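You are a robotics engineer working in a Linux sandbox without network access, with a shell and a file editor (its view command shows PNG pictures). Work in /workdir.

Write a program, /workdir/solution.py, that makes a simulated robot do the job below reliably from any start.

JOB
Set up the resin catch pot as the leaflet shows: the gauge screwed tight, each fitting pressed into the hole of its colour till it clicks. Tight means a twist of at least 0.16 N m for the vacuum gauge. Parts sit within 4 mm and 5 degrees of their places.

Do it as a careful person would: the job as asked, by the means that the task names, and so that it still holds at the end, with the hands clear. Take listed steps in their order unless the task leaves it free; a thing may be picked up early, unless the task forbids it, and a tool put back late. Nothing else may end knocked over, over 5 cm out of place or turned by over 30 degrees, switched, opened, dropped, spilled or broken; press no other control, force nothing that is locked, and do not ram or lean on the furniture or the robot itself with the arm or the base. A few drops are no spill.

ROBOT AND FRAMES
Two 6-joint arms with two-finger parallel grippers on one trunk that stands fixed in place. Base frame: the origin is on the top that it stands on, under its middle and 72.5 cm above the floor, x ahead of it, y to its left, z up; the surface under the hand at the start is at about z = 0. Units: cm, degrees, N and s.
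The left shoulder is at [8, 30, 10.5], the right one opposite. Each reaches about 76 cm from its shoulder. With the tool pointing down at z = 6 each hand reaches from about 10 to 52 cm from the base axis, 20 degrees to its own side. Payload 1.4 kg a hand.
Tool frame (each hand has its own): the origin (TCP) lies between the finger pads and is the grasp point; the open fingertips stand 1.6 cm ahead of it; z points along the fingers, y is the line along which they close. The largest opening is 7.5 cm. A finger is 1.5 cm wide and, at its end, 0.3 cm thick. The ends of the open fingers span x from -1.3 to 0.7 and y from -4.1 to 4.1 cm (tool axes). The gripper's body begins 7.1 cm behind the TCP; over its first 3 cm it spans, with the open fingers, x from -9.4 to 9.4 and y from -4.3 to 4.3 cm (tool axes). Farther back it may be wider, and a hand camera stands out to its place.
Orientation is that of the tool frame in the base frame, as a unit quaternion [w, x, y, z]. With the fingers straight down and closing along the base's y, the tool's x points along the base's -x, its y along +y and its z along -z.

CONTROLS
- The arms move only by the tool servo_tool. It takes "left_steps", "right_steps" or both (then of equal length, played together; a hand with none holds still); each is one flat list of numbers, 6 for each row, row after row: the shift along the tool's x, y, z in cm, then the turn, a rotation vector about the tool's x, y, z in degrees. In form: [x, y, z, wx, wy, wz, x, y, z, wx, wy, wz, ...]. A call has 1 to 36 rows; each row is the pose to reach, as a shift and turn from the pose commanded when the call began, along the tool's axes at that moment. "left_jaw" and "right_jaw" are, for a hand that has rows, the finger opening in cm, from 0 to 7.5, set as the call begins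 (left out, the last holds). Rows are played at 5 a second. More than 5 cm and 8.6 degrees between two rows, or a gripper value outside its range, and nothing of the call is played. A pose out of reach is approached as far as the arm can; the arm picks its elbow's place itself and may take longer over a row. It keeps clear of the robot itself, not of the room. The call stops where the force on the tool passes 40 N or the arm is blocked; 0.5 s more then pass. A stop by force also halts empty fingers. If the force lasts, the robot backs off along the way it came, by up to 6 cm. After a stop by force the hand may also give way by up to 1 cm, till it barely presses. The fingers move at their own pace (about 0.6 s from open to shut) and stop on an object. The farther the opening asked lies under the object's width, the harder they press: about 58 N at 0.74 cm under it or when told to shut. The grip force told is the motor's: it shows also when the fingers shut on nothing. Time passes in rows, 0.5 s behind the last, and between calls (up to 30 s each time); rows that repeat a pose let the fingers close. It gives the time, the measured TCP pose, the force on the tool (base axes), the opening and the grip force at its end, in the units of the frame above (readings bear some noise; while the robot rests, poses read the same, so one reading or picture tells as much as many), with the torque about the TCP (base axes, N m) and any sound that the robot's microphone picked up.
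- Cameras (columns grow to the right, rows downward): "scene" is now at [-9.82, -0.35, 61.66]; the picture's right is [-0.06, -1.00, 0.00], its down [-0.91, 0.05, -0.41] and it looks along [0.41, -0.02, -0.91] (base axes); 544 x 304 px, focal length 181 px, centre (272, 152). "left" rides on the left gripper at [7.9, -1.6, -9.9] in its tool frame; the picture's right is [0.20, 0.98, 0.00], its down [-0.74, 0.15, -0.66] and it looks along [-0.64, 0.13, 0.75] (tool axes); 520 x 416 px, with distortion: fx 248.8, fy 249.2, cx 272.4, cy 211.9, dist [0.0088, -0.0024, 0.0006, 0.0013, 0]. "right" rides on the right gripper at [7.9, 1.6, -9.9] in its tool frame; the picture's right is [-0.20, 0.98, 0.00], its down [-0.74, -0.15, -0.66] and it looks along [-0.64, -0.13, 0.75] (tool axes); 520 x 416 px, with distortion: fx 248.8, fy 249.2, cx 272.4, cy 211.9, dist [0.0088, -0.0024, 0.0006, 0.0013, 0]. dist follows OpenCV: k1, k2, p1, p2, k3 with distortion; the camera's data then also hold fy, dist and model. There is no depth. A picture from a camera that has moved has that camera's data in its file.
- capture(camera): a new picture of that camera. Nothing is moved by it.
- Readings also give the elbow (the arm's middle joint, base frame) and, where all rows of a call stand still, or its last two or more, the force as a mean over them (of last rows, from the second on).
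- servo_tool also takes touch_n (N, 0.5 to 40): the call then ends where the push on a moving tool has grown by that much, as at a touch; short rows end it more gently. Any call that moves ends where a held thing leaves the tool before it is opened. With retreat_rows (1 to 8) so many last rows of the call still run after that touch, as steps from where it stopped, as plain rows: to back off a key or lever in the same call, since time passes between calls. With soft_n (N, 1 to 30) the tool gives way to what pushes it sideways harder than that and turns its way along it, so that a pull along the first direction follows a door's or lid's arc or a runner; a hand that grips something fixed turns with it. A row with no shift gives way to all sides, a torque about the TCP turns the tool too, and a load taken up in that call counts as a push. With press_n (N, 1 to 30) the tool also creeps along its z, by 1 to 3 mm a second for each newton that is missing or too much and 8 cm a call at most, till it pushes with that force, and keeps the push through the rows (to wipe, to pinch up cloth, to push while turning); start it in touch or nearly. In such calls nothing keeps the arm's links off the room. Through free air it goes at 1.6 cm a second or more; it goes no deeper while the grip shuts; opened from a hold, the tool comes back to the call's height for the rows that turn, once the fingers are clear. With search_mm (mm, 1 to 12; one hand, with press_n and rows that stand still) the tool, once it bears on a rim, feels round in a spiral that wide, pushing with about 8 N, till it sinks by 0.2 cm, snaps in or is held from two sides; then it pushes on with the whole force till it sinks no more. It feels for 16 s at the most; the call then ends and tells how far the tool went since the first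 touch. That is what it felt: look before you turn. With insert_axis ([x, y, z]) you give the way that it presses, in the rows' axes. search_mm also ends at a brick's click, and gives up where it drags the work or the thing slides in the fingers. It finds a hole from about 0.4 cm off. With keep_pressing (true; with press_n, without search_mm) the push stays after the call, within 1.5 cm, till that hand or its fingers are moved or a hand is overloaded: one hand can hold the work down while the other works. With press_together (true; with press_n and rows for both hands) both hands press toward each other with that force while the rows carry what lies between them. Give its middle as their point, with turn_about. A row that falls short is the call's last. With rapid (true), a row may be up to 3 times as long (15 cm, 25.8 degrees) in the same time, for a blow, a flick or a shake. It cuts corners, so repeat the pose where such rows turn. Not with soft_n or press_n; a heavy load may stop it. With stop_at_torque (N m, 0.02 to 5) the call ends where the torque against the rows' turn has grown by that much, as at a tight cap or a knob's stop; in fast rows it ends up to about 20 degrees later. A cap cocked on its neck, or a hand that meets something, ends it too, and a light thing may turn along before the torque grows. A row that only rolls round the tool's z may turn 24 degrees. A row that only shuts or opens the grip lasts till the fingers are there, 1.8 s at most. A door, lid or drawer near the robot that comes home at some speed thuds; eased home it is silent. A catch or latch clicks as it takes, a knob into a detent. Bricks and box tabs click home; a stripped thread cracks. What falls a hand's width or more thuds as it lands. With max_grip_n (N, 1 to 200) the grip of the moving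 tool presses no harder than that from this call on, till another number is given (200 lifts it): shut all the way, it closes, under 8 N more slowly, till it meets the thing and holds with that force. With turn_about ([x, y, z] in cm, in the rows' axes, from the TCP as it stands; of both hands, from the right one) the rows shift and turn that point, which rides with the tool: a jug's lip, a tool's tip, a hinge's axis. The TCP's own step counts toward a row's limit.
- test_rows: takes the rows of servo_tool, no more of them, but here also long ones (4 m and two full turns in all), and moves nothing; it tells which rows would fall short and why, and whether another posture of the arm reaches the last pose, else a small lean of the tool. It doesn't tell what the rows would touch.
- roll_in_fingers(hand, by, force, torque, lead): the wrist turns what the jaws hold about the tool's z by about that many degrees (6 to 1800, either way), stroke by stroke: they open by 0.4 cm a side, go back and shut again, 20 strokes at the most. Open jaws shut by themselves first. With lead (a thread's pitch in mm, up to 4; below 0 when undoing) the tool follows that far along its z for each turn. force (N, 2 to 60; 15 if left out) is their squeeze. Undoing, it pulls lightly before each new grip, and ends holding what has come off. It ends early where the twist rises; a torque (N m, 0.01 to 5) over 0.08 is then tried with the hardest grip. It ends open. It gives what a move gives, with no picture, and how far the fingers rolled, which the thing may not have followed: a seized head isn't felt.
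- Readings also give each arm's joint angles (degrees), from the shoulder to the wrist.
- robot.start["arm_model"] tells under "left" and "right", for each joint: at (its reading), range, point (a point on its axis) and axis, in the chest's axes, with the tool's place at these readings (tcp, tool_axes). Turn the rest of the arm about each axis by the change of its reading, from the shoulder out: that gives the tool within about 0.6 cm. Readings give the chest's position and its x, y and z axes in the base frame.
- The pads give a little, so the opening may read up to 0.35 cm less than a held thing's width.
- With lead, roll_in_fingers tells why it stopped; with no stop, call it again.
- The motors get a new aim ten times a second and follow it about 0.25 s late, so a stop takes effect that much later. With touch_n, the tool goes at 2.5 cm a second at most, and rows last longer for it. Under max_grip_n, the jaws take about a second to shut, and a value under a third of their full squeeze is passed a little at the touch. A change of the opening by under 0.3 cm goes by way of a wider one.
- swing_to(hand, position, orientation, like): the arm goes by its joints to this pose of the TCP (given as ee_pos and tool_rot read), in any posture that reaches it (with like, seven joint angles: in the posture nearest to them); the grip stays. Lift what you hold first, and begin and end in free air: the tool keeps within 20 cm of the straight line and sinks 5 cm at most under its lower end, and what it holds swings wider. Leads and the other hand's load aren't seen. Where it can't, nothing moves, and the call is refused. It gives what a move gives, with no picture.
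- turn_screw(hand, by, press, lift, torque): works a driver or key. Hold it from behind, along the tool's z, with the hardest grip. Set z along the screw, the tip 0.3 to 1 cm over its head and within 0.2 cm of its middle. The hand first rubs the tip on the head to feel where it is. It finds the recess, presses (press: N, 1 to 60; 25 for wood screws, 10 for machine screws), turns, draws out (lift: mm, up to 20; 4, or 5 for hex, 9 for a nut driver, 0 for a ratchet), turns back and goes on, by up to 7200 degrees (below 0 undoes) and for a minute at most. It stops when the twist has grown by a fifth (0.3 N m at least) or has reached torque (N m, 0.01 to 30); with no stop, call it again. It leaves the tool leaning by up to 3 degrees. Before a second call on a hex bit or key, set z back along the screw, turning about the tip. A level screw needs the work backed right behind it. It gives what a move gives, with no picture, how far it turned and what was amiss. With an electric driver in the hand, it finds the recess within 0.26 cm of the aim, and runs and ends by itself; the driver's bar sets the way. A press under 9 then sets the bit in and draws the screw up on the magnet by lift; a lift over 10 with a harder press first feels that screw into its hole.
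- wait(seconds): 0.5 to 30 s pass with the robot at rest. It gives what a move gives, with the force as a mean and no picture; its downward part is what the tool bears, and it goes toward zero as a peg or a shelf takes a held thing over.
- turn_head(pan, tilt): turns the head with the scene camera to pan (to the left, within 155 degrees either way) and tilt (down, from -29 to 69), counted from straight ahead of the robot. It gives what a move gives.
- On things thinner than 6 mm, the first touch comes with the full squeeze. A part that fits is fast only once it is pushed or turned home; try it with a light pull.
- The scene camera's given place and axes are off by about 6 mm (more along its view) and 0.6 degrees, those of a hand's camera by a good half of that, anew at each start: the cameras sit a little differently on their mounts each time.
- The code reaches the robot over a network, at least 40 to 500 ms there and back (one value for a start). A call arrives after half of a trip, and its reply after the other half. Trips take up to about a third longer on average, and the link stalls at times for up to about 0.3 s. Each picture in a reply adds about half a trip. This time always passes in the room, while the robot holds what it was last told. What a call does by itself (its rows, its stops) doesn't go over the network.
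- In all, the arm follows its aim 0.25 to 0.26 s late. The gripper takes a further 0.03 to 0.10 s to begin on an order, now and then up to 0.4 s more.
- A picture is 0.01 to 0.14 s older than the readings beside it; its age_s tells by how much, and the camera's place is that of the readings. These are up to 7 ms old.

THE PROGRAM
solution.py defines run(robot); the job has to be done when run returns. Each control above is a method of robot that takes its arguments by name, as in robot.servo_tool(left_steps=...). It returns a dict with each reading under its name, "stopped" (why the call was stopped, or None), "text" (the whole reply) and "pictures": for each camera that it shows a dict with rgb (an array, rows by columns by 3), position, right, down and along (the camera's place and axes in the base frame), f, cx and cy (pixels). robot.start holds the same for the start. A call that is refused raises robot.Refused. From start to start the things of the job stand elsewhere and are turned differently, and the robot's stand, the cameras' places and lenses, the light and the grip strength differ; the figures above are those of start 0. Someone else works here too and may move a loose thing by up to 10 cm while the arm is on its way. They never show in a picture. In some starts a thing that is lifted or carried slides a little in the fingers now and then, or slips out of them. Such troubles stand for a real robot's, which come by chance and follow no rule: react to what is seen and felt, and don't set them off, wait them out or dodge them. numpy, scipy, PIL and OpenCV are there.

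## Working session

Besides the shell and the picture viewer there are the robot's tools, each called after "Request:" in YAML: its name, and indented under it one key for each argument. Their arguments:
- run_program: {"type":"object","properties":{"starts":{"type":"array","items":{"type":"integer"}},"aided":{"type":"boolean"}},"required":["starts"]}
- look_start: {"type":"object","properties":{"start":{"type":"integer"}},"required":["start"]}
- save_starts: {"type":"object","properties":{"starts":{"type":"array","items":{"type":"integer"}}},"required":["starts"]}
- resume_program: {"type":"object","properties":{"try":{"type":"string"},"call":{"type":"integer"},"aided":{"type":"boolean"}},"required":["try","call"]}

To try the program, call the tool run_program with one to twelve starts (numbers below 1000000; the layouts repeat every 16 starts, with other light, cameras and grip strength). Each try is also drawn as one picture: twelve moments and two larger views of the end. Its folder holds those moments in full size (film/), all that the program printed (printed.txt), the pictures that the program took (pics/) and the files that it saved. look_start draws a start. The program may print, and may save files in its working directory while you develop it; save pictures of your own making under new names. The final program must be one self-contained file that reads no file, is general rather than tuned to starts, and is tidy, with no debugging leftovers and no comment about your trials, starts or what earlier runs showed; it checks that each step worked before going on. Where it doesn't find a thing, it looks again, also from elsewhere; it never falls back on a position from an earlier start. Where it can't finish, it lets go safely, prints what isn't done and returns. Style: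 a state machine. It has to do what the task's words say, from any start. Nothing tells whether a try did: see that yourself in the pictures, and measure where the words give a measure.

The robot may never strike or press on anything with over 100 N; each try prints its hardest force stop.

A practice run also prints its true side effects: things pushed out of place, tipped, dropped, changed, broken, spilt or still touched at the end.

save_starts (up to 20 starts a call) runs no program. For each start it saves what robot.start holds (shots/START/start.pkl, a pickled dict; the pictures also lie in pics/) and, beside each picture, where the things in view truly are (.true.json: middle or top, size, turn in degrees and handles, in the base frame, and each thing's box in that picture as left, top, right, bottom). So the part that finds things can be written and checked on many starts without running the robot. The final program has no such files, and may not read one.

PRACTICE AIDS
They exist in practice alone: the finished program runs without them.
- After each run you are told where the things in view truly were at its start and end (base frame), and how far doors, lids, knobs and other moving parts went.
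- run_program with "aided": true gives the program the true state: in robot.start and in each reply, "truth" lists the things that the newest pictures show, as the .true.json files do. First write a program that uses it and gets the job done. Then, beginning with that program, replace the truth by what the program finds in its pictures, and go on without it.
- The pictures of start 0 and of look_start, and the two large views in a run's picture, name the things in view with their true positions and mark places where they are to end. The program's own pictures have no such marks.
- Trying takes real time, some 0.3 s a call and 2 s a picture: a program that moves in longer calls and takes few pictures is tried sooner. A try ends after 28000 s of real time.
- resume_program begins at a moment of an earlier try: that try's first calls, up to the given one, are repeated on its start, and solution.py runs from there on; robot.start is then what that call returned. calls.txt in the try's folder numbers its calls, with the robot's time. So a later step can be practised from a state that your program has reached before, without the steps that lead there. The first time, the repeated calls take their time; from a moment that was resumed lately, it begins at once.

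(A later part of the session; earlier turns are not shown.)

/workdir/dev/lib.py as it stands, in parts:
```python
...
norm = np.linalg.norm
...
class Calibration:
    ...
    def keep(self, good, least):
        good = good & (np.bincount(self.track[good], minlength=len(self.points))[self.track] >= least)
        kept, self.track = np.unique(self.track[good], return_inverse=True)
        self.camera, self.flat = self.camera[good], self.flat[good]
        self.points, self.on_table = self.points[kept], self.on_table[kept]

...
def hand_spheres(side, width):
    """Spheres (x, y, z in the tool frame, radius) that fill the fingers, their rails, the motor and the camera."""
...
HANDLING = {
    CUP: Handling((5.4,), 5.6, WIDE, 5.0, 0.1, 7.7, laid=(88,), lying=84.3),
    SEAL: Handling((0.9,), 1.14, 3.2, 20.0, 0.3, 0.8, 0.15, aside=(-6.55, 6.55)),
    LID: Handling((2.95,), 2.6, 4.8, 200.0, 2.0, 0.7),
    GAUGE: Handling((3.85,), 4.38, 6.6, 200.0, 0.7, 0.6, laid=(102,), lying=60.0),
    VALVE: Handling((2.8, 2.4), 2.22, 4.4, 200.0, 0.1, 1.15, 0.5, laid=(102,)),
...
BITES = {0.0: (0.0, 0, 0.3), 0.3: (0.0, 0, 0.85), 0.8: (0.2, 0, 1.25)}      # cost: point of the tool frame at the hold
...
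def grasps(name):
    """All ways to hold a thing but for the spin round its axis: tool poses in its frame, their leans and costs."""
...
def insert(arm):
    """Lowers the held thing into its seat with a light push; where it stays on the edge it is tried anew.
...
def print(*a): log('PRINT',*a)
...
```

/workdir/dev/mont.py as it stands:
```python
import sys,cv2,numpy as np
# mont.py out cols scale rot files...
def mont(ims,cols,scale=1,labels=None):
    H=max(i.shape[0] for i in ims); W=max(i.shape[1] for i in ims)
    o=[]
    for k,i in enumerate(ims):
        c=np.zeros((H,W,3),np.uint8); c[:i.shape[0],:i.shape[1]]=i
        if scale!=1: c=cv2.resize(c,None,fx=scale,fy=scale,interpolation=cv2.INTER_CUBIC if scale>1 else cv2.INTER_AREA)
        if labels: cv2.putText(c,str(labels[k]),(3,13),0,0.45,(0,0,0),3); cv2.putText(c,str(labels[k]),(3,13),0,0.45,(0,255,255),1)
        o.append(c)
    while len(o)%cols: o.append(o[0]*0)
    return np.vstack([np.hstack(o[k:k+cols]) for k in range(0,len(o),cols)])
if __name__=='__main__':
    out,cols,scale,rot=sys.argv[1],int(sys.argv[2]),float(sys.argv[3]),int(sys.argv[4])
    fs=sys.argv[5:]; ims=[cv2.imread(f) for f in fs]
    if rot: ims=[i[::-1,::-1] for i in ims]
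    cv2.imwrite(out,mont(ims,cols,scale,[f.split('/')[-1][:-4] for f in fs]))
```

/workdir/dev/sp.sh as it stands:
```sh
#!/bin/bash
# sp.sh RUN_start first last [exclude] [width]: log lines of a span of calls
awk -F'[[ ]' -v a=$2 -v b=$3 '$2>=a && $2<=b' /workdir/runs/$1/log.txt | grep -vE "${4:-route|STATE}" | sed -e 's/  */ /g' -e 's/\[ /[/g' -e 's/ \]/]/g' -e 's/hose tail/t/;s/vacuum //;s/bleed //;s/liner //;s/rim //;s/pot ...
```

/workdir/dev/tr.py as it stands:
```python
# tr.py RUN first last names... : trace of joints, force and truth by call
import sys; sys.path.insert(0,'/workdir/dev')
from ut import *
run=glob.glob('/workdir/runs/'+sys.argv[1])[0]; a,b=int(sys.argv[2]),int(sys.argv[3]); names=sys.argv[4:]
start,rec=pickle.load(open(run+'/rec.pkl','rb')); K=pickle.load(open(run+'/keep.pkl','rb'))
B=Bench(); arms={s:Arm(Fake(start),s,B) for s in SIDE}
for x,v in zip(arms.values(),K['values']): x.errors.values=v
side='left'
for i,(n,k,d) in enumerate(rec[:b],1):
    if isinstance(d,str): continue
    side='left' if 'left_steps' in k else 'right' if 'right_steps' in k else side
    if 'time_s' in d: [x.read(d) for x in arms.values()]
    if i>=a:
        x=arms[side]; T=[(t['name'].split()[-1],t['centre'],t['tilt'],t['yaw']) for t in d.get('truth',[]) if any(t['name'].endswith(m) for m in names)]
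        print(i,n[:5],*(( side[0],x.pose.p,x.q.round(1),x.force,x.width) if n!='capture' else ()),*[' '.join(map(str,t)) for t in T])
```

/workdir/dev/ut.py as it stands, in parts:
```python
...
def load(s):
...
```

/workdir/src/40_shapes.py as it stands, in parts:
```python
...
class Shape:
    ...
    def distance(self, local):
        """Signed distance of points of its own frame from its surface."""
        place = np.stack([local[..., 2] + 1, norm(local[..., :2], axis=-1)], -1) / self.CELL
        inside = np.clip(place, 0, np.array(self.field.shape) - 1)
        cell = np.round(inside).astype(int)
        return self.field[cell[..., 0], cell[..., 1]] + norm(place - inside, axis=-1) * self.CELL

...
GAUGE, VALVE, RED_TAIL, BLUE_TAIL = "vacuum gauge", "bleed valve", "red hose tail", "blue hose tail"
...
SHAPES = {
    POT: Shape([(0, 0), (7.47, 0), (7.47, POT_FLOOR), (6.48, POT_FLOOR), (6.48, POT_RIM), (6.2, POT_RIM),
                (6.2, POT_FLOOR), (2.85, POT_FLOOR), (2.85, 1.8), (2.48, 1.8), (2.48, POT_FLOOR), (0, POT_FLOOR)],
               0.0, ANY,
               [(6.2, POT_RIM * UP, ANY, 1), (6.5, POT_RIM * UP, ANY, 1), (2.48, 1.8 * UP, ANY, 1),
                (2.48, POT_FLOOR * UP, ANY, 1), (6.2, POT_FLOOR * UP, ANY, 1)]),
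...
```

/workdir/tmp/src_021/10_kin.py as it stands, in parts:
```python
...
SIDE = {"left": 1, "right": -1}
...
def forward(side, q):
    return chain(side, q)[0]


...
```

```bash
cd /workdir; dev/sp.sh 026_start138 53 110 'settle|route' | cut -c1-180 | head -50;  dev/sp.sh 026_start138 150 170 'route' | cut -c1-180 | head -40
```

```text
53 moved? {'atch pot': .74, 'lid': .75, 'seal': .89, 'iner cup': .78, 'um gauge': 1.16, 'ed valve': .86, 'ose tail': .99}
53 STATE pick cup
53 plan cup left lean 17.5 bite .0 cost 2.04 home
55 sight cup [-.05 -.07 -.] [-.01 -.14 .] [.92] | true-mine [.06 .09 -.07] tilt 0/0
58 sight cup [-.01 -. -.09] [-.01 -.13 .] [.95 .93] | true-mine [.08 .09 .03] tilt 0/0
61 grip 4.81 4.5
63 in hand cup [-.04 -.12 -.09] [.12 .11 -.01] [.98] 4.81 | true-mine [.02 .11 -.15] tilt 0/0
63 STATE place cup
65 in hand cup [-.01 -.01 .01] [.08 -.02 .02] [.94] 4.81 | true-mine [.06 .01 -.11] tilt 0/0
65 sight pot [.03 -.04 -.04] [.01 .07 -.] [.77] | true-mine [.05 . -.] tilt 0/0
67 in hand cup [-.01 . .] [.01 .04 .02] [.98] 4.81 | true-mine [.07 -. -.09] tilt 0/0
67 sight pot [.03 -. -.] [-.03 -.05 .] [.78 .77] | true-mine [.02 . .] tilt 0/0
74 in hand cup [-. .03 .01] [-.23 .16 .02] [.95] 4.81 | true-mine [.07 -.03 .06] tilt 1/1
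74 sight pot [-.09 .01 -.03] [.06 -.04 .] [.83 .68] | true-mine [.11 . .03] tilt 0/0
74 down cup [.09 -.03 .03] [-3.4 2. .7] | TRUE [.1 -.1 .12] tilt 1 yaw 91 sup -123
74 STATE release cup
78 sight cup [.03 -. .36] [-.53 -1.45 -.] [.77] | true-mine [.27 -.13 -.38] tilt 0/2
78 placed cup [.03 -. .36] 1.54 | TRUE [.1 -.1 .02] tilt 0 yaw 91 sup -123
78 SETBACK the cup does not sit in its place
78 STATE recover cup
80 STATE choose cup
81 moved? {'atch pot': .82, 'lid': .76, 'seal': .89, 'iner cup': .87, 'um gauge': 1.16, 'ed valve': .87, 'ose tail': .99}
81 STATE pick cup
81 plan cup left lean 17.5 bite .3 cost 4.04 home
83 sight cup [.05 -.03 -.07] [.07 .28 -.] [.83] | true-mine [.2 -.09 -.31] tilt 0/1
86 sight cup [.04 .04 -.3] [.18 .45 -.] [.91 .83] | true-mine [.13 -.13 -.01] tilt 0/1
88 grip 4.9 5.4
90 in hand cup [-.13 -.07 .03] [.11 .46 -.02] [.96] 4.9 | true-mine [.07 -.02 .01] tilt 0/0
90 STATE place cup
92 in hand cup [. -. -.] [-.01 -.01 -.] [.95] 4.9 | true-mine [.06 -.03 -.03] tilt 0/1
92 sight pot [.06 .04 -.07] [-.02 .17 -.] [.75] | true-mine [.04 -.05 .1] tilt 0/0
94 in hand cup [.01 -. -.] [-.01 -.03 -.02] [.97] 4.9 | true-mine [.06 -.09 -.16] tilt 0/0
94 sight pot [.1 -.05 -.] [-.04 -.02 -.] [.77 .76] | true-mine [-.05 -. .1] tilt 0/0
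100 in hand cup [.15 -.08 .03] [-.06 -1.64 -.04] [.95] 4.9 | true-mine [.13 -.12 -.02] tilt 0/0
100 sight pot [-.15 .08 .03] [.1 -.08 .] [.83 .68] | true-mine [.1 -.07 .07] tilt 0/0
100 down cup [.19 -.05 .04] [-3.2 2.3 .2] | TRUE [.2 -.09 .02] tilt 0 yaw 107 sup -123
100 STATE release cup
104 sight cup [.03 -.03 .48] [-.7 -1.58 .] [.78] | true-mine [.27 -.09 -.46] tilt 0/2
104 placed cup [.03 -.03 .48] 1.73 | TRUE [.1 . .02] tilt 0 yaw 107 sup -123
104 SETBACK the cup does not sit in its place
104 STATE recover cup
106 STATE choose cup
107 moved? {'atch pot': .82, 'lid': .75, 'seal': .89, 'iner cup': .86, 'um gauge': 1.16, 'ed valve': .86, 'ose tail': .99}
107 STATE pick cup
107 plan cup right lean 27.5 bite .3 cost 5.13 home
110 sight cup [.25 -.36 -.1] [.08 .23 -.] [.8] | true-mine [.01 .28 -.36] tilt 0/1
150 settle [.02 -.04 .06 -.47 -.27 -.24] [.04 -.28 -.25 .97 -.17 .02]
153 in hand seal [-. -.05 .12] [1.14 .99 -.56] [.82] 1.04 | true-mine [.09 -.04 .1] tilt 3/2
153 sight pot [-.01 .04 .01] [. .01 -.] [.9 .59] | true-mine [-.02 .07 .17] tilt 0/0
153 down seal [-.05 -.01 .29] [-3.6 1. -.4] | TRUE [.1 -.1 .29] tilt 3 yaw 63 sup -123
153 STATE release seal
157 sight seal [-.03 -.02 .] [-.05 -.18 .] [.83] | true-mine [.09 .08 .09] tilt 0/0
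157 placed seal [-.03 -.02 .] .19 | TRUE [.1 . -.] tilt 0 yaw 62 sup -123
157 STATE choose seal
158 moved? {'atch pot': .75, 'lid': .75, 'um gauge': 1.17, 'ed valve': .87, 'ose tail': .99}
158 STATE pick lid
158 plan lid left lean 22.5 bite .3 cost 3.36 home
160 sight lid [.2 -.44 .1] [-.03 .11 .09] [.9] | true-mine [-.22 .44 .01] tilt 0/0
161 settle [.65 -.59 .85 -1.56 -1.72 -.12] [-.37 1.75 -.97 .22 -.93 .67]
162 settle [-.28 .16 -.61 .96 1.38 -.19] [-.05 -1.38 -2.52 .26 .57 .1]
163 settle [.18 -.19 .48 -.22 -.15 -.1] [.03 1.86 -1.69 1.44 -.78 .01]
164 REPLY servo_tool stopped in row 4 (left hand): the force on the tool passed its limit at 40 N (the readings are from after the stop); the commanded pose is 
164 SETBACK the left arm was stopped: stopped in row 4 (left hand): the force on the tool passed its limit at 40 N (the readings are from after the stop); the c
164 STATE recover lid
165 REPLY servo_tool None ['stops so far: 1, the hardest at 40 N']
166 REPLY servo_tool None ['stops so far: 1, the hardest at 40 N']
167 REPLY swing_to None ['stops so far: 1, the hardest at 40 N']
168 REPLY swing_to None ['stops so far: 1, the hardest at 40 N']
168 STATE choose lid
169 moved? {'atch pot': .67, 'lid': .75, 'um gauge': 1.19, 'ed valve': .89, 'ose tail': .99}
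169 STATE pick lid
169 plan lid right lean 30.0 bite .3 cost 4.21 home
170 REPLY servo_tool None ['stops so far: 1, the hardest at 40 N']
```

```bash
cd /workdir && dev/sp.sh 026_start138 540 591 'settle|route' | cut -c1-180 | head -60; python3 dev/tr2.py 026_start138 566 575 tail lid seal
```

```text
540 REPLY servo_tool None ['stops so far: 1, the hardest at 40 N']
541 REPLY servo_tool None ['stops so far: 1, the hardest at 40 N']
542 REPLY servo_tool None ['stops so far: 1, the hardest at 40 N']
543 REPLY servo_tool None ['stops so far: 1, the hardest at 40 N']
544 REPLY servo_tool None ['stops so far: 1, the hardest at 40 N']
545 REPLY servo_tool None ['stops so far: 1, the hardest at 40 N']
546 REPLY servo_tool None ['stops so far: 1, the hardest at 40 N']
547 REPLY servo_tool None ['stops so far: 1, the hardest at 40 N']
548 REPLY servo_tool None ['stops so far: 1, the hardest at 40 N']
549 in hand red t [-. -.01 -.04] [.08 -.2 -.03] [.93] .93 | true-mine [-.06 -.17 .11] tilt 0/0
549 sight lid [-. -.12 .07] [-.09 -. .07] [.86 .8] | true-mine [.05 .06 .27] tilt 0/0
549 down red t [.05 .19 .13] [.4 .6 3.9] | TRUE [-.03 -.05 .] tilt 0 yaw 141 sup -123
549 STATE press red t
550 REPLY servo_tool None ['stops so far: 1, the hardest at 40 N']
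550 press 8 [-.15 .03 -.09] [-3.5 .3 3.3] | TRUE [-.03 -.05 .] tilt 0 yaw 141 sup -123
551 REPLY servo_tool None ['stops so far: 1, the hardest at 40 N']
551 press 11 [-.13 .08 -.13] [-1.5 1.7 6.1] | TRUE [-.03 -.05 .] tilt 0 yaw 141 sup -123
552 REPLY servo_tool None ['stops so far: 1, the hardest at 40 N']
552 press 14 [-.18 .06 -.16] [-2.8 .8 7.8] | TRUE [-.03 -.05 .] tilt 0 yaw 141 sup -123
553 REPLY servo_tool None ['stops so far: 1, the hardest at 40 N']
553 press 17 [-.06 .07 -.25] [-3.2 2.9 12.8] | TRUE [-.03 -.05 .] tilt 0 yaw 141 sup -123
554 REPLY servo_tool None ['stops so far: 1, the hardest at 40 N']
554 press 20 [-.07 .05 -.28] [-3.3 1.3 16.6] | TRUE [-.03 -.05 .] tilt 0 yaw 141 sup -123
555 REPLY servo_tool None ['stops so far: 1, the hardest at 40 N']
555 press 23 [-.12 .09 -.3] [-1.9 1.4 19.6] | TRUE [-.03 -.05 .] tilt 0 yaw 141 sup -123
556 REPLY servo_tool None ['stops so far: 1, the hardest at 40 N']
556 press 26 [-.05 .06 -.57] [-2.3 2.7 20.8] | TRUE [-.03 -.05 .] tilt 0 yaw 141 sup -123
557 REPLY servo_tool None ['stops so far: 1, the hardest at 40 N']
558 REPLY servo_tool None ['stops so far: 1, the hardest at 40 N']
558 SETBACK the red t does not click
558 STATE recover red t
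559 REPLY servo_tool None ['stops so far: 1, the hardest at 40 N']
560 REPLY servo_tool None ['stops so far: 1, the hardest at 40 N']
560 STATE choose red t
561 moved? {'atch pot': .73, 'ose tail': nan}
561 STATE pick red t
561 plan red t left lean 22.5 bite .3 cost 7.44 home
562 REPLY servo_tool None ['stops so far: 1, the hardest at 40 N']
563 sight red t [.09 .01 .] [. -.01 -.] [.91] | true-mine [-.09 .01 .04] tilt 0/0
564 REPLY servo_tool None ['stops so far: 1, the hardest at 40 N']
565 REPLY servo_tool None ['stops so far: 1, the hardest at 40 N']
566 sight red t [-.05 -.01 .01] [. . -.] [.84 .95] | true-mine [-.04 .02 .03] tilt 0/0
567 REPLY servo_tool None ['stops so far: 1, the hardest at 40 N']
568 REPLY servo_tool None ['stops so far: 1, the hardest at 40 N']
569 REPLY servo_tool None ['stops so far: 1, the hardest at 40 N']
570 REPLY servo_tool None ['stops so far: 1, the hardest at 40 N']
570 grip .9 53.8
571 REPLY servo_tool None ['heard: pop', 'stops so far: 1, the hardest at 40 N']
572 in hand red t [-.13 .1 -.08] [.18 .86 -.06] [.91] .9 | true-mine [.02 -.05 .04] tilt 0/1
572 STATE place red t
573 REPLY servo_tool None ['stops so far: 1, the hardest at 40 N']
574 in hand red t [-.05 .03 .] [.11 .81 -.05] [.89] .9 | true-mine [-.09 .05 .01] tilt 2/1
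574 sight lid [.06 .03 .07] [.02 -.06 -.08] [.87] | true-mine [-.01 .03 .2] tilt 0/0
575 REPLY servo_tool None ['stops so far: 1, the hardest at 40 N']
576 in hand red t [.02 -.01 .01] [.05 -.3 -.02] [.85] .9 | true-mine [-.05 .07 -.04] tilt 2/0
576 sight lid [-.08 .02 .08] [.01 -.09 .11] [.86 .87] | true-mine [.07 .02 .11] tilt 0/0
577 REPLY servo_tool None ['stops so far: 1, the hardest at 40 N']
578 REPLY servo_tool None ['stops so far: 1, the hardest at 40 N']
579 REPLY servo_tool None ['stops so far: 1, the hardest at 40 N']
580 REPLY servo_tool None ['stops so far: 1, the hardest at 40 N']
567 l [30.98 18.29 13.13] [-23.3 0.8 10.3 -16.8 -21.2 -89.1] [-2.9 0.9 -0.9] 3.83 tail [30.99 17.93 11.2] 0 lid [29.12 13.57 10.] 0 seal [29.12 13.67 8.3] 0
568 l [31.31 18.21 13.33] [-23.3 0.6 10.1 -17.4 -21. -89.1] [2.8 0.3 0.6] 3.83 tail [30.99 17.93 11.2] 0 lid [29.12 13.57 10.] 0 seal [29.12 13.67 8.3] 0
569 l [31.02 18.27 13.22] [-23.3 0.7 10.3 -16.9 -21.2 -89.1] [-0.7 1.2 -0.5] 3.83 tail [30.99 17.93 11.2] 0 lid [29.12 13.57 10.] 0 seal [29.12 13.67 8.3] 0
570 l [31.03 18.25 13.22] [-23.2 0.7 10.3 -17. -21.3 -89.1] [-1.1 0.1 0.3] 0.9 tail [30.99 17.93 11.2] 0 lid [29.12 13.57 10.] 0 seal [29.12 13.67 8.3] 0
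571 l [30.84 18.37 16.26] [-23. 0.9 3.1 -10. -21.2 -89.2] [-2.5 0.9 -2.2] 0.9 tail [30.69 18.02 14.2] 0 lid [29.12 13.57 10.] 0 seal [29.12 13.67 8.3] 0
573 l [30.9 18.1 16.96] [-27.3 -10.2 13. -31.8 -2.6 -9.2] [2.9 -0.4 2.6] 0.9 tail [31.09 17.83 14.9] 2 lid [29.12 13.57 10.] 0 seal [29.12 13.67 8.3] 0
575 l [31. 18.18 15.12] [-27.3 -11.3 18.2 -36.6 -2.1 -9.6] [2.3 -0.7 1.7] 0.9 tail [31.19 17.94 13.] 2 lid [29.12 13.57 10.] 0 seal [29.12 13.67 8.3] 0
```

```bash
cd /workdir && grep -c "heard: snap" runs/026_*/log.txt | tr '\n' ' '; python3 dev/tr2.py 026_start138 159 166 lid; cat > dev/t22.py <<'E'
import sys; sys.path.insert(0,'dev')
from ut import *
np.set_printoptions(precision=2,suppress=True,linewidth=200)
for run in sorted(glob.glob('runs/02[01346]_*/keep.pkl'),key=lambda r:int(r.split('start')[1][:-9])%16):
    K=pickle.load(open(run,'rb')); o=''
    for side in SIDE:
        L=[(e[8][2],norm(forward(side,e[1]).p-forward(side,e[8]).p)) for e in K['lag'] if e[0]==side and e[9]==0]
        L=np.array(L)
        for a,b in ((-90,-55),(-55,-45),(-45,-30),(-30,90)):
            m=(L[:,0]>=a)&(L[:,0]<b); o+=(' %3d %.1f/%.1f'%(m.sum(),np.median(L[m,1]),L[m,1].max()) if m.any() else ' '*12)
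        o+=' |'
    print('%2d'%(int(run.split('start')[1][:-9])%16),run[5:-9].ljust(12),o)
E
python3 dev/t22.py; grep -n "STRETCHED" src/10_kin.py
```

```text
runs/026_start122/log.txt:3 runs/026_start128/log.txt:0 runs/026_start129/log.txt:3 runs/026_start130/log.txt:3 runs/026_start131/log.txt:3 runs/026_start132/log.txt:3 runs/026_start133/log.txt:3 runs/026_start134/log.txt:3 runs/026_start135/log.txt:0 runs/026_start137/log.txt:1 runs/026_start138/log.txt:3 runs/026_start141/log.txt:3 159 l [45.82 -7.16 7.22] [-45.8 55.4 -55.1 -31.1 1.5 -1.6] [-5.3 5.8 -1.9] 4.84 lid [45.36 -6.94 1.7] 0
161 l [44.69 -6.57 4.66] [-46.1 56.9 -52.9 -30.1 1.3 -0.9] [1.3 -1. 1.5] 4.84 lid [45.36 -6.94 1.7] 0
162 l [45.63 -7.32 6.13] [-46.1 55.5 -52.9 -32.8 1.9 -1.] [1.2 -1.8 -0.9] 4.84 lid [45.36 -6.94 1.7] 0
163 l [45.17 -6.97 5.04] [-46.1 55.8 -51.4 -32.6 1.4 -1.] [-4.8 4.7 -1.5] 4.84 lid [45.36 -6.94 1.7] 0
164 l [45.12 -6.9 3.56] [-46. 56.5 -49.4 -34.3 1.5 -0.9] [2.2 -1.8 2.1] 4.84 lid [45.36 -6.94 1.7] 0
165 l [45.18 -6.94 3.75] [-46. 56.3 -49.5 -34.4 1.6 -1.] [-0.3 0.6 -0.2] 4.84 lid [45.36 -6.94 1.7] 0
166 l [45.17 -6.96 6.77] [-46. 60.1 -63.8 -23.9 1.5 -1.] [-3.9 4.3 -1.1] 4.84 lid [45.36 -6.94 1.7] 0
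 0 021_start16     1 0.4/0.4   2 0.3/0.3   5 0.2/0.3 128 0.1/1.1 |               3 0.3/0.6   4 0.3/0.4  77 0.2/0.5 |
 1 021_start33                 2 0.6/0.8   9 0.2/1.0 156 0.2/0.8 |               2 0.3/0.4   1 0.3/0.3  49 0.2/0.4 |
 1 026_start129                3 0.6/0.8  11 0.2/0.6 139 0.2/0.8 |               2 0.4/0.6   2 0.3/0.3  66 0.2/0.5 |
 2 026_start130    1 0.7/0.7   4 0.3/0.4   7 0.2/0.3 154 0.2/0.8 |               2 0.4/0.4   6 0.2/0.4 101 0.2/0.8 |
 2 020_start2                              3 0.3/0.3  89 0.1/0.6 |   1 0.3/0.3   1 0.2/0.2   9 0.1/0.5  51 0.2/1.0 |
 3 026_start131                2 0.3/0.4   6 0.2/0.5 119 0.2/0.5 |               2 0.2/0.3   1 0.2/0.2  37 0.1/0.8 |
 3 020_start3      1 0.1/0.1   2 0.2/0.2   4 0.1/0.2 156 0.2/0.7 |               2 0.3/0.4   1 0.2/0.2  39 0.2/1.0 |
 4 020_start4      1 1.3/1.3   5 0.2/0.3  12 0.2/0.5 153 0.1/0.6 |               2 0.3/0.4   1 0.1/0.1  38 0.2/0.4 |
 4 023_start116                5 0.3/0.4   7 0.2/0.3 150 0.1/0.6 |               2 0.2/0.2   1 0.1/0.1  34 0.1/0.3 |
 4 026_start132                5 0.3/0.6   8 0.3/0.4 129 0.1/0.8 |               2 0.4/0.5   1 0.1/0.1  35 0.2/0.5 |
 5 021_start21                 2 0.7/0.9  41 0.2/0.4  76 0.2/1.0 |               4 0.1/0.4   7 0.1/0.3  53 0.2/0.4 |
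 5 026_start133                2 0.5/0.8  31 0.1/0.4  76 0.2/1.0 |               4 0.2/0.3  11 0.2/0.4  61 0.2/0.4 |
 6 020_start6                  2 0.8/1.0   2 0.2/0.3 131 0.1/0.8 |               2 0.5/0.7   1 0.1/0.1  34 0.2/0.3 |
 6 026_start134                2 0.7/1.0   2 0.3/0.5 123 0.1/0.9 |               2 0.5/0.6   1 0.1/0.1  34 0.2/0.4 |
 7 023_start119                2 0.3/0.3   6 0.1/0.6 134 0.2/0.9 |               2 0.3/0.4   3 0.2/0.3  23 0.2/0.3 |
 7 021_start39                 2 0.5/0.6   7 0.2/0.5 118 0.1/0.4 |               2 0.3/0.5   3 0.2/0.3  22 0.2/0.4 |
 8 024_start120                2 0.6/0.8   1 0.3/0.3 107 0.1/0.8 |               3 0.3/0.7  15 0.2/0.4  54 0.2/0.4 |
 8 021_start24                 2 0.8/0.9   1 0.4/0.4 108 0.2/0.8 |               3 0.3/0.9   7 0.2/0.3  79 0.2/0.7 |
 9 024_start121                2 0.7/0.7   3 0.2/0.5 110 0.1/0.9 |               2 0.5/0.6   3 0.2/0.2  39 0.2/0.8 |
 9 021_start25                 2 0.7/0.9   3 0.1/0.5 107 0.1/0.8 |               2 0.5/0.9   4 0.3/0.3  43 0.2/0.7 |
 9 026_start137    3 0.6/0.7   5 0.4/1.1   9 0.2/0.4 144 0.1/0.9 |               2 0.8/1.0   4 0.2/1.8  90 0.2/2.2 |
10 026_start122    4 0.9/2.0  10 0.3/1.0   3 0.2/0.3 170 0.2/0.7 |               4 0.2/0.3   6 0.2/0.3  61 0.1/0.6 |
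10 024_start122   13 0.7/1.1  27 0.2/0.6  12 0.2/0.4 236 0.2/1.2 |               2 0.3/0.3   4 0.1/0.2 123 0.2/0.7 |
10 026_start138    2 0.4/0.8   9 0.6/1.3   3 0.3/0.4 160 0.2/0.9 |   3 0.2/0.2   4 0.2/0.4  12 0.2/0.4 100 0.2/0.7 |
11 021_start27                 2 0.2/0.4   3 0.2/0.2 165 0.2/0.8 |               2 0.4/0.7   1 0.3/0.3  49 0.1/0.5 |
11 024_start123                2 0.2/0.2   4 0.2/0.4 140 0.1/0.5 |               2 0.3/0.4   1 0.2/0.2  47 0.1/0.4 |
12 024_start124                2 0.6/0.7   1 0.2/0.2 143 0.2/0.6 |               2 0.5/0.6   1 0.2/0.2  64 0.2/0.4 |
13 024_start125                5 0.3/0.8   5 0.3/0.7 160 0.1/1.0 |               2 0.5/0.5   5 0.2/0.3  49 0.2/0.4 |
13 021_start29                 2 0.6/0.9   3 0.1/0.2 157 0.1/1.0 |               2 0.6/0.9   2 0.2/0.3  68 0.1/0.6 |
13 026_start141                4 0.4/0.8   8 0.3/0.4 147 0.2/0.9 |               2 0.5/0.7   2 0.1/0.1  63 0.2/0.7 |
14 024_start126    1 0.4/0.4   4 0.4/0.5  14 0.2/0.7 112 0.1/0.8 |               3 0.3/0.7   2 0.5/0.7  46 0.2/0.4 |
14 020_start14     3 0.5/0.6   2 0.4/0.5  12 0.2/0.5 112 0.1/0.5 |               3 0.3/0.4   2 0.1/0.2  59 0.1/0.3 |
15 024_start127                2 0.4/0.5   3 0.2/0.2 163 0.1/1.2 |               2 0.2/0.2   2 0.1/0.2  62 0.2/0.3 |
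15 020_start15                 2 0.2/0.3   3 0.2/0.2 130 0.1/0.4 |               2 0.3/0.3   2 0.2/0.2  64 0.2/0.5 |
6:STRETCHED = -60.0       # the elbow's angle beyond which the arm is too straight to be steered well
```

```bash
cd /workdir && dev/sp.sh 026_start129 52 75 'settle|route|identify' | cut -c1-180 | head -30; echo; dev/sp.sh 026_start130 84 146 'route|settle|in hand' | cut -c1-180 | head -40; echo;  dev/sp.sh 026_start130 505 530 'route' | cut -c1-180 | head -30; echo;  dev/sp.sh 026_start141 362 386 'route' | cut -c1-180 | head -30
```

```text
52 calibration (1130, array([-.03, . , .03]), array([.89, .62, .64, .69, .51, 1.15]), 156, 6836) 
52 label -176.0 .83 15 true -175.0
52 found pot .72 [40.13 14.68 .04] | true-mine [-.34 1.2 .04] tilt 0/0
52 found lid .93 [45.32 -2.72 -.02] | true-mine [.08 1.22 .1] tilt 0/0
52 found seal .9 [15.91 -7.57 -.01] | true-mine [.19 .47 .04] tilt 0/0
52 found cup .62 [58.38 2.44 -.03] | true-mine [-43.38 18.86 .01] tilt 0/0
52 found gauge 1.02 [50.38 -32.3 -.] | true-mine [.82 1.4 .] tilt 0/0
52 found valve .92 [16.89 -25.03 -.01] | true-mine [.61 .53 .06] tilt 0/0
52 found red t .95 [49.96 -15.94 -.02] | true-mine [.44 1.34 .07] tilt 0/0
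52 found blue t .96 [55.07 -23.92 -.01] | true-mine [.63 1.52 .06] tilt 0/0
52 STATE choose None
53 moved? {'atch pot': .76, 'lid': .69, 'seal': .94, 'iner cup': .64, 'um gauge': .8, 'ed valve': .86, 'ose tail': .98}
53 STATE pick cup
53 SETBACK there is no way to take the cup
53 STATE recover cup
53 STATE choose cup
54 moved? {'atch pot': .75, 'lid': .69, 'seal': .95, 'iner cup': .66, 'um gauge': .78, 'ed valve': .9, 'ose tail': .97}
54 STATE search cup
64 found cup .89 [15.5 20.86 .09] | true-mine [. -.05 -.11] tilt 0/0
64 STATE choose cup
65 moved? {'atch pot': nan, 'lid': nan, 'seal': .94, 'iner cup': nan, 'um gauge': nan, 'ed valve': nan, 'ose tail': nan}
65 STATE pick cup
65 plan cup right lean 50.0 bite .0 cost 7.55 (array([20., 12., .]), array([., ., 1.]))
67 sight cup [.01 -.11 -.07] [.22 .03 -.] [.95] | true-mine [-.01 .07 -.04] tilt 0/0
70 sight cup [.04 .01 -.03] [.08 .06 .] [.95 .96] | true-mine [-.04 .06 -.01] tilt 0/0
72 grip 4.88 4.5
74 in hand cup [-.07 .05 .15] [.26 -.71 -.3] [.99] 4.88 | true-mine [.06 .03 -.27] tilt 1/1
74 STATE relay cup

84 STATE place seal
86 sight pot [.11 -.09 -.03] [-.22 -.05 .] [.73] | true-mine [-.1 .04 .1] tilt 0/0
88 sight pot [.01 -.2 -.05] [-.07 -.03 -.] [.69 .68] | true-mine [-.11 .24 .15] tilt 0/0
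93 sight pot [.08 -.11 .05] [-.04 -.15 .] [.71 .64] | true-mine [-.18 .35 .09] tilt 0/0
93 down seal [.08 -. .93] [-1.3 1.3 9.2] | TRUE [.4 -.31 .89] tilt 2 yaw 169 sup -28
101 sight pot [.01 -.01 .06] [-.06 -.11 -.] [.64 .66] | true-mine [-.18 .35 .03] tilt 0/0
101 down seal [.18 -.14 .83] [-2.5 1.6 8.4] | TRUE [.39 -.51 .89] tilt 2 yaw 169 sup -28
108 sight pot [-.04 .09 .01] [-.01 -.05 .] [.75 .64] | true-mine [-.14 .26 .02] tilt 0/0
108 down seal [.22 -.16 .77] [-3.6 1.6 9.5] | TRUE [.39 -.41 .89] tilt 1 yaw 169 sup -28
119 sight pot [.01 .1 -.1] [-.03 .02 -.] [.55 .52] | true-mine [-.15 .16 .12] tilt 0/0
119 down seal [-.01 -.2 .62] [-2.4 1.3 3.8] | TRUE [.19 -.4 .6] tilt 4 yaw 168 sup -28
125 sight pot [.1 -.1 -.] [-. -.16 .] [.71 .62] | true-mine [-.24 .26 .12] tilt 0/1
125 down seal [.12 .21 .88] [-2.8 -.1 8.9] | TRUE [.4 -.01 .89] tilt 1 yaw 168 sup -28
133 sight pot [-.17 -.06 .07] [-.02 -.08 -.] [.61 .67] | true-mine [-.06 .32 .05] tilt 0/1
133 down seal [.24 -.38 .82] [-1.8 1.4 9.9] | TRUE [.39 -.61 .89] tilt 1 yaw 168 sup -28
141 sight pot [-.08 .27 -.01] [.14 .06 .] [.83 .66] | true-mine [.02 .06 .06] tilt 0/1
141 down seal [.19 .06 .77] [-3.5 .7 9.9] | TRUE [.2 -. .89] tilt 0 yaw 168 sup -28
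143 SETBACK the seal does not go into its place
143 STATE recover seal

505 sight red t [-.06 -.05 .] [. . -.] [.97] | true-mine [.04 .01 .05] tilt 0/0
505 STATE choose red t
506 moved? {'atch pot': .94, 'ose tail': nan}
506 STATE pick red t
506 plan red t left lean 22.5 bite .3 cost 4.28 home
508 sight red t [-.05 .06 -.01] [.02 . .] [.95] | true-mine [.09 -.05 .06] tilt 0/0
509 settle [.02 .08 -. .2 .02 -.15] [-.33 1.31 .77 -1.14 .95 -.32]
511 sight red t [.04 -. -.01] [.01 .02 -.] [.94 .92] | true-mine [.05 -.05 .07] tilt 0/0
511 settle [-.08 .22 -.09 .45 .15 -.02] [-.13 1.11 .84 -.74 .17 -.85]
512 settle [-.08 .19 -.21 .45 .19 -.15] [-.01 -.25 -.12 1.3 .96 -.22]
513 settle [.15 -.23 .29 -.9 -.59 -.17] [-.02 .97 -.24 .59 .1 .]
514 settle [.02 .04 .07 -.19 -.21 -.15] [.04 -2.22 -.1 -1.35 .02 -.01]
515 grip 1.82 52.0
516 SETBACK the fingers have missed the red t
516 STATE recover red t
518 STATE choose red t
519 moved? {'atch pot': .9, 'ose tail': nan}
519 STATE pick red t
519 plan red t left lean 22.5 bite .3 cost 5.41 home
521 sight red t [-.04 -. -.01] [.02 .01 .] [.95] | true-mine [.09 -.04 .07] tilt 0/0
522 settle [-.11 .18 -.08 .31 .26 -.12] [.24 1.24 1.03 -1.04 -.18 .6]
524 sight red t [.03 -.09 .01] [.04 .01 .] [.96 .92] | true-mine [.06 .05 .06] tilt 0/0
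524 settle [-.07 .17 -.15 .39 .24 .12] [.05 1.07 1.11 -.97 -.03 .14]
525 settle [-.03 .03 .01 -. .16 .01] [.1 1.39 -.38 1.24 .86 -.13]
526 grip .92 51.9
528 in hand red t [-.05 .06 .04] [.11 .96 -.04] [.96] .92 | true-mine [.02 .11 -.14] tilt 0/1
528 STATE place red t
530 in hand red t [-.02 .01 .] [-.25 .36 .11] [.92] .92 | true-mine [-.1 -.04 .08] tilt 1/0
530 sight lid [.02 .19 -.01] [-.02 -. .39] [.93] | true-mine [.11 -.1 .04] tilt 0/0

362 sight lid [.08 -.03 .03] [-.04 -.05 .24] [.88] | true-mine [-.02 .03 .1] tilt 0/0
362 STATE choose valve
363 moved? {'atch pot': .75, 'ose tail': .99}
363 STATE pick blue t
363 plan blue t left lean 35.0 bite .3 cost 10.88 home
365 sight blue t [-.13 .03 -.02] [.03 -.01 -.] [.95] | true-mine [-.01 -.06 .07] tilt 0/0
366 settle [.08 -.1 -.4 .53 .02 -.27] [-.14 -1.45 -.51 -.72 .15 .52]
368 sight blue t [.07 .02 -.03] [.03 .01 .] [.91 .96] | true-mine [-.08 -.08 .09] tilt 0/0
368 settle [.14 -.15 -.15 .31 .01 -.16] [.06 2.55 -1.07 -.22 -.02 -.97]
369 settle [.03 -.01 -.2 .32 .07 -.17] [-.12 1.83 -1.33 .79 1.04 .06]
370 settle [-.04 .18 -.28 .82 .29 -.14] [.02 1.84 -.32 -.96 .11 -.]
371 settle [-.07 .13 -.23 .72 .36 -.22] [-.02 2. -.34 1.33 .91 .]
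372 settle [-.05 .08 .19 .29 .14 -.17] [-.03 1.7 -.13 1.31 .1 .1]
373 grip 1.82 52.4
374 SETBACK the fingers have missed the blue t
374 STATE recover blue t
376 STATE choose blue t
377 moved? {'atch pot': nan, 'ose tail': nan}
377 STATE pick blue t
377 plan blue t right lean 25.0 bite .3 cost 12.24 (array([20., 2., .]), array([., ., 1.]))
380 sight blue t [.11 -.01 -.] [. .01 .] [.93] | true-mine [-.08 .03 .1] tilt 0/0
381 settle [-.09 -.04 . -.22 .09 .] [.48 .69 .85 -1.12 -1.17 -.01]
383 sight blue t [.03 -.01 -.01] [.01 .03 .] [.92 .93] | true-mine [-.11 .03 .11] tilt 0/0
383 settle [-.06 -.12 -.31 -.21 .14 -.19] [.37 .81 1.11 -1.46 -1.19 -.07]
384 settle [-. -.02 .08 .27 -.63 -.08] [.04 .62 -.21 -.18 -1.04 -.01]
385 grip .91 51.9
```

```bash
cd /workdir && sed -n 95,147p src/40_shapes.py; cat > dev/t23.py <<'E'
import sys; sys.path.insert(0,'dev')
from ut import *
np.set_printoptions(precision=2,suppress=True,linewidth=200)
for name in (RED_TAIL,VALVE):
  holds,leans,costs=grasps(name); h=HANDLING[name]
  for w in (0,0.6):
    sp=hand_spheres('left',h.width+w)
    gaps=(SHAPES[name].distance(holds.p[:,None]+sp[:,:3]@holds.R.transpose(0,2,1))-sp[:,3]).min(1)
    low=((holds.p[:,None]+sp[:,:3]@holds.R.transpose(0,2,1))[...,2]-sp[:,3]).min(1)
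  for c in BITES:
    m=(costs==c)&(leans>=0)&(leans<=50)&(leans%10==0); print(name,c,leans[m],gaps[m],low[m])
E
python3 dev/t23.py; for n in cup seal lid gauge valve tail; do echo -n "$n: "; for f in runs/02[01346]_*/log.txt; do echo -n "$(grep -c "down .*$n " $f) "; done; echo; done
```

```text
        points, tangents, outward = self.silhouette(eye)
        thin = norm(points[:, :2], axis=1) < self.radius / 2
        found = [(points, tangents, outward, np.where(thin, self.stem, self.outline))]
        for radius, centre, cue, sign in self.circles:
            out = spokes(radius)
            out = out[~self.blocks(centre + radius * out, unit(eye - centre - radius * out))]
            found.append((centre + radius * out, np.cross(UP, out), sign * out, np.full(len(out), cue)))
        points, tangents, outward, cues = (np.concatenate(part) for part in zip(*found))
        world = pose.p + points @ pose.R.T
        pixels = view.project(world)
        normals = unit(view.project(world + 0.02 * tangents @ pose.R.T) - pixels)[:, ::-1] * [1, -1]
        normals *= np.sign((normals * (view.project(world + 0.02 * outward @ pose.R.T) - pixels)).sum(1, keepdims=True))
        seen = view.frames(pixels, 3) & ~view.hides(world, NAMES[self])
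        return points[seen], normals[seen], cues[seen]


def spokes(radius):
    return level(np.linspace(0, 360, int(40 * np.sqrt(radius)), endpoint=False))


POT, CUP, SEAL, LID = "catch pot", "liner cup", "rim seal", "pot lid"
GAUGE, VALVE, RED_TAIL, BLUE_TAIL = "vacuum gauge", "bleed valve", "red hose tail", "blue hose tail"
POT_FLOOR, POT_RIM = 0.75, 8.45
LID_FACE, BOSS_TOP = 1.75, 3.25
HOLES = {VALVE: 4.8 * level(0.0), RED_TAIL: 4.8 * level(100.0), BLUE_TAIL: 4.8 * level(-100.0)}
HOLE_CUES = {VALVE: YELLOW, RED_TAIL: RED, BLUE_TAIL: BLUE}
TAIL_PROFILE = [(0, 0), (0.4, 0), (0.47, 0.1), (0.47, 1.1), (1.0, 1.1), (1.0, 2.38),
                (0.53, 2.42), (0.53, 3.85), (0.42, 4.5), (0, 4.5)]
SHAPES = {
    POT: Shape([(0, 0), (7.47, 0), (7.47, POT_FLOOR), (6.48, POT_FLOOR), (6.48, POT_RIM), (6.2, POT_RIM),
                (6.2, POT_FLOOR), (2.85, POT_FLOOR), (2.85, 1.8), (2.48, 1.8), (2.48, POT_FLOOR), (0, POT_FLOOR)],
               0.0, ANY,
               [(6.2, POT_RIM * UP, ANY, 1), (6.5, POT_RIM * UP, ANY, 1), (2.48, 1.8 * UP, ANY, 1),
                (2.48, POT_FLOOR * UP, ANY, 1), (6.2, POT_FLOOR * UP, ANY, 1)]),
    CUP: Shape([(0, 0), (2.2, 0), (2.78, 6.38), (2.87, 6.38), (2.87, 6.57), (2.74, 6.65), (0, 6.65)], 3.8, ANY,
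               [(2.74, 6.65 * UP, ANY, 1)]),
    SEAL: Shape([(6.7, 0), (7.12, 0), (7.12, 1.35), (5.98, 1.35), (5.98, 0.8), (6.7, 0.8)], 0.0, RED),
    LID: Shape([(0, 0), (5.7, 0), (5.7, 0.7), (7.37, 0.7), (7.37, LID_FACE), (1.3, LID_FACE),
                (1.3, BOSS_TOP), (0, BOSS_TOP)], 0.0, ANY,
               [(radius, HOLES[name] + LID_FACE * UP, cue, sign)
                for name, cue in HOLE_CUES.items() for radius, sign in ((1.45, 1), (0.78, -1))]
               + [(1.3, BOSS_TOP * UP, DARK, 1), (1.3, LID_FACE * UP, DARK, 1), (0.62, BOSS_TOP * UP, ANY, 1)]),
    GAUGE: Shape([(0, 0), (0.5, 0), (0.6, 0.1), (0.6, 1.3), (0.87, 1.3), (0.87, 2.87), (2.19, 2.87),
                  (2.19, 4.72), (1.95, 4.8), (0, 4.8)], 3.8, DARK,
                 [(1.95, 4.8 * UP, DARK, -1), (0.87, 2.87 * UP, YELLOW, 1)], stem=YELLOW, legible=0.83),
    VALVE: Shape([(0, 0), (0.4, 0), (0.48, 0.1), (0.48, 1.0), (0.77, 1.0), (0.77, 2.15), (1.11, 2.15),
                  (1.11, 3.5), (0, 3.5)], 2.5, YELLOW),
    RED_TAIL: Shape(TAIL_PROFILE, 1.7, RED),
    BLUE_TAIL: Shape(TAIL_PROFILE, 1.7, BLUE),
}
SEATS = {CUP: (POT, 0.85 * UP), SEAL: (POT, 7.63 * UP), LID: (SEAL, 0.75 * UP), GAUGE: (LID, 2.65 * UP),
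         **{name: (LID, hole + 0.6 * UP) for name, hole in HOLES.items()}}      # what each part sits on, and where
NAMES = {shape: name for name, shape in SHAPES.items()}
red hose tail 0.0 [] [] []
red hose tail 0.3 [ 0. 10. 20. 30. 40. 50.] [0.3  0.3  0.26 0.2  0.18 0.2 ] [2.79 2.71 2.64 2.6  2.58 2.45]
red hose tail 0.8 [ 0. 10. 20. 30. 40. 50.] [0.33 0.33 0.33 0.3  0.3  0.3 ] [3.19 3.13 3.08 3.04 3.01 2.86]
bleed valve 0.0 [ 0. 10. 20. 30. 40. 50.] [0.3  0.33 0.33 0.33 0.33 0.33] [1.49 1.41 1.37 1.37 1.41 1.35]
bleed valve 0.3 [ 0. 10. 20. 30. 40. 50.] [0.3  0.3  0.3  0.3  0.3  0.33] [2.04 1.96 1.89 1.85 1.83 1.7 ]
bleed valve 0.8 [ 0. 10. 20. 30. 40. 50.] [0.33 0.33 0.33 0.3  0.3  0.3 ] [2.44 2.38 2.33 2.29 2.26 2.11]
cup: 1 1 1 1 1 1 1 1 1 1 1 1 1 1 1 1 1 1 1 1 1 1 1 1 5 0 1 1 1 1 1 1 0 1 3 1 
seal: 1 1 1 1 1 1 1 1 1 1 4 1 1 1 1 1 1 1 1 1 1 1 4 1 3 0 1 12 1 1 1 1 0 1 1 1 
lid: 1 1 1 1 1 1 1 1 1 1 1 1 1 1 1 1 1 1 4 1 1 1 1 1 1 0 1 3 1 1 1 1 0 1 1 1 
gauge: 1 1 1 1 2 1 1 1 2 1 1 1 1 1 1 1 1 1 5 1 1 1 1 1 1 0 1 1 1 1 1 1 0 1 1 1 
valve: 1 1 1 2 1 1 1 1 1 1 1 1 1 1 1 1 1 1 3 1 1 1 1 1 3 0 1 1 1 1 1 1 0 1 3 1 
tail: 2 2 3 6 2 2 2 2 2 2 3 2 2 2 2 2 2 2 4 2 2 2 2 2 2 0 2 2 2 2 2 2 0 0 5 2 
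```

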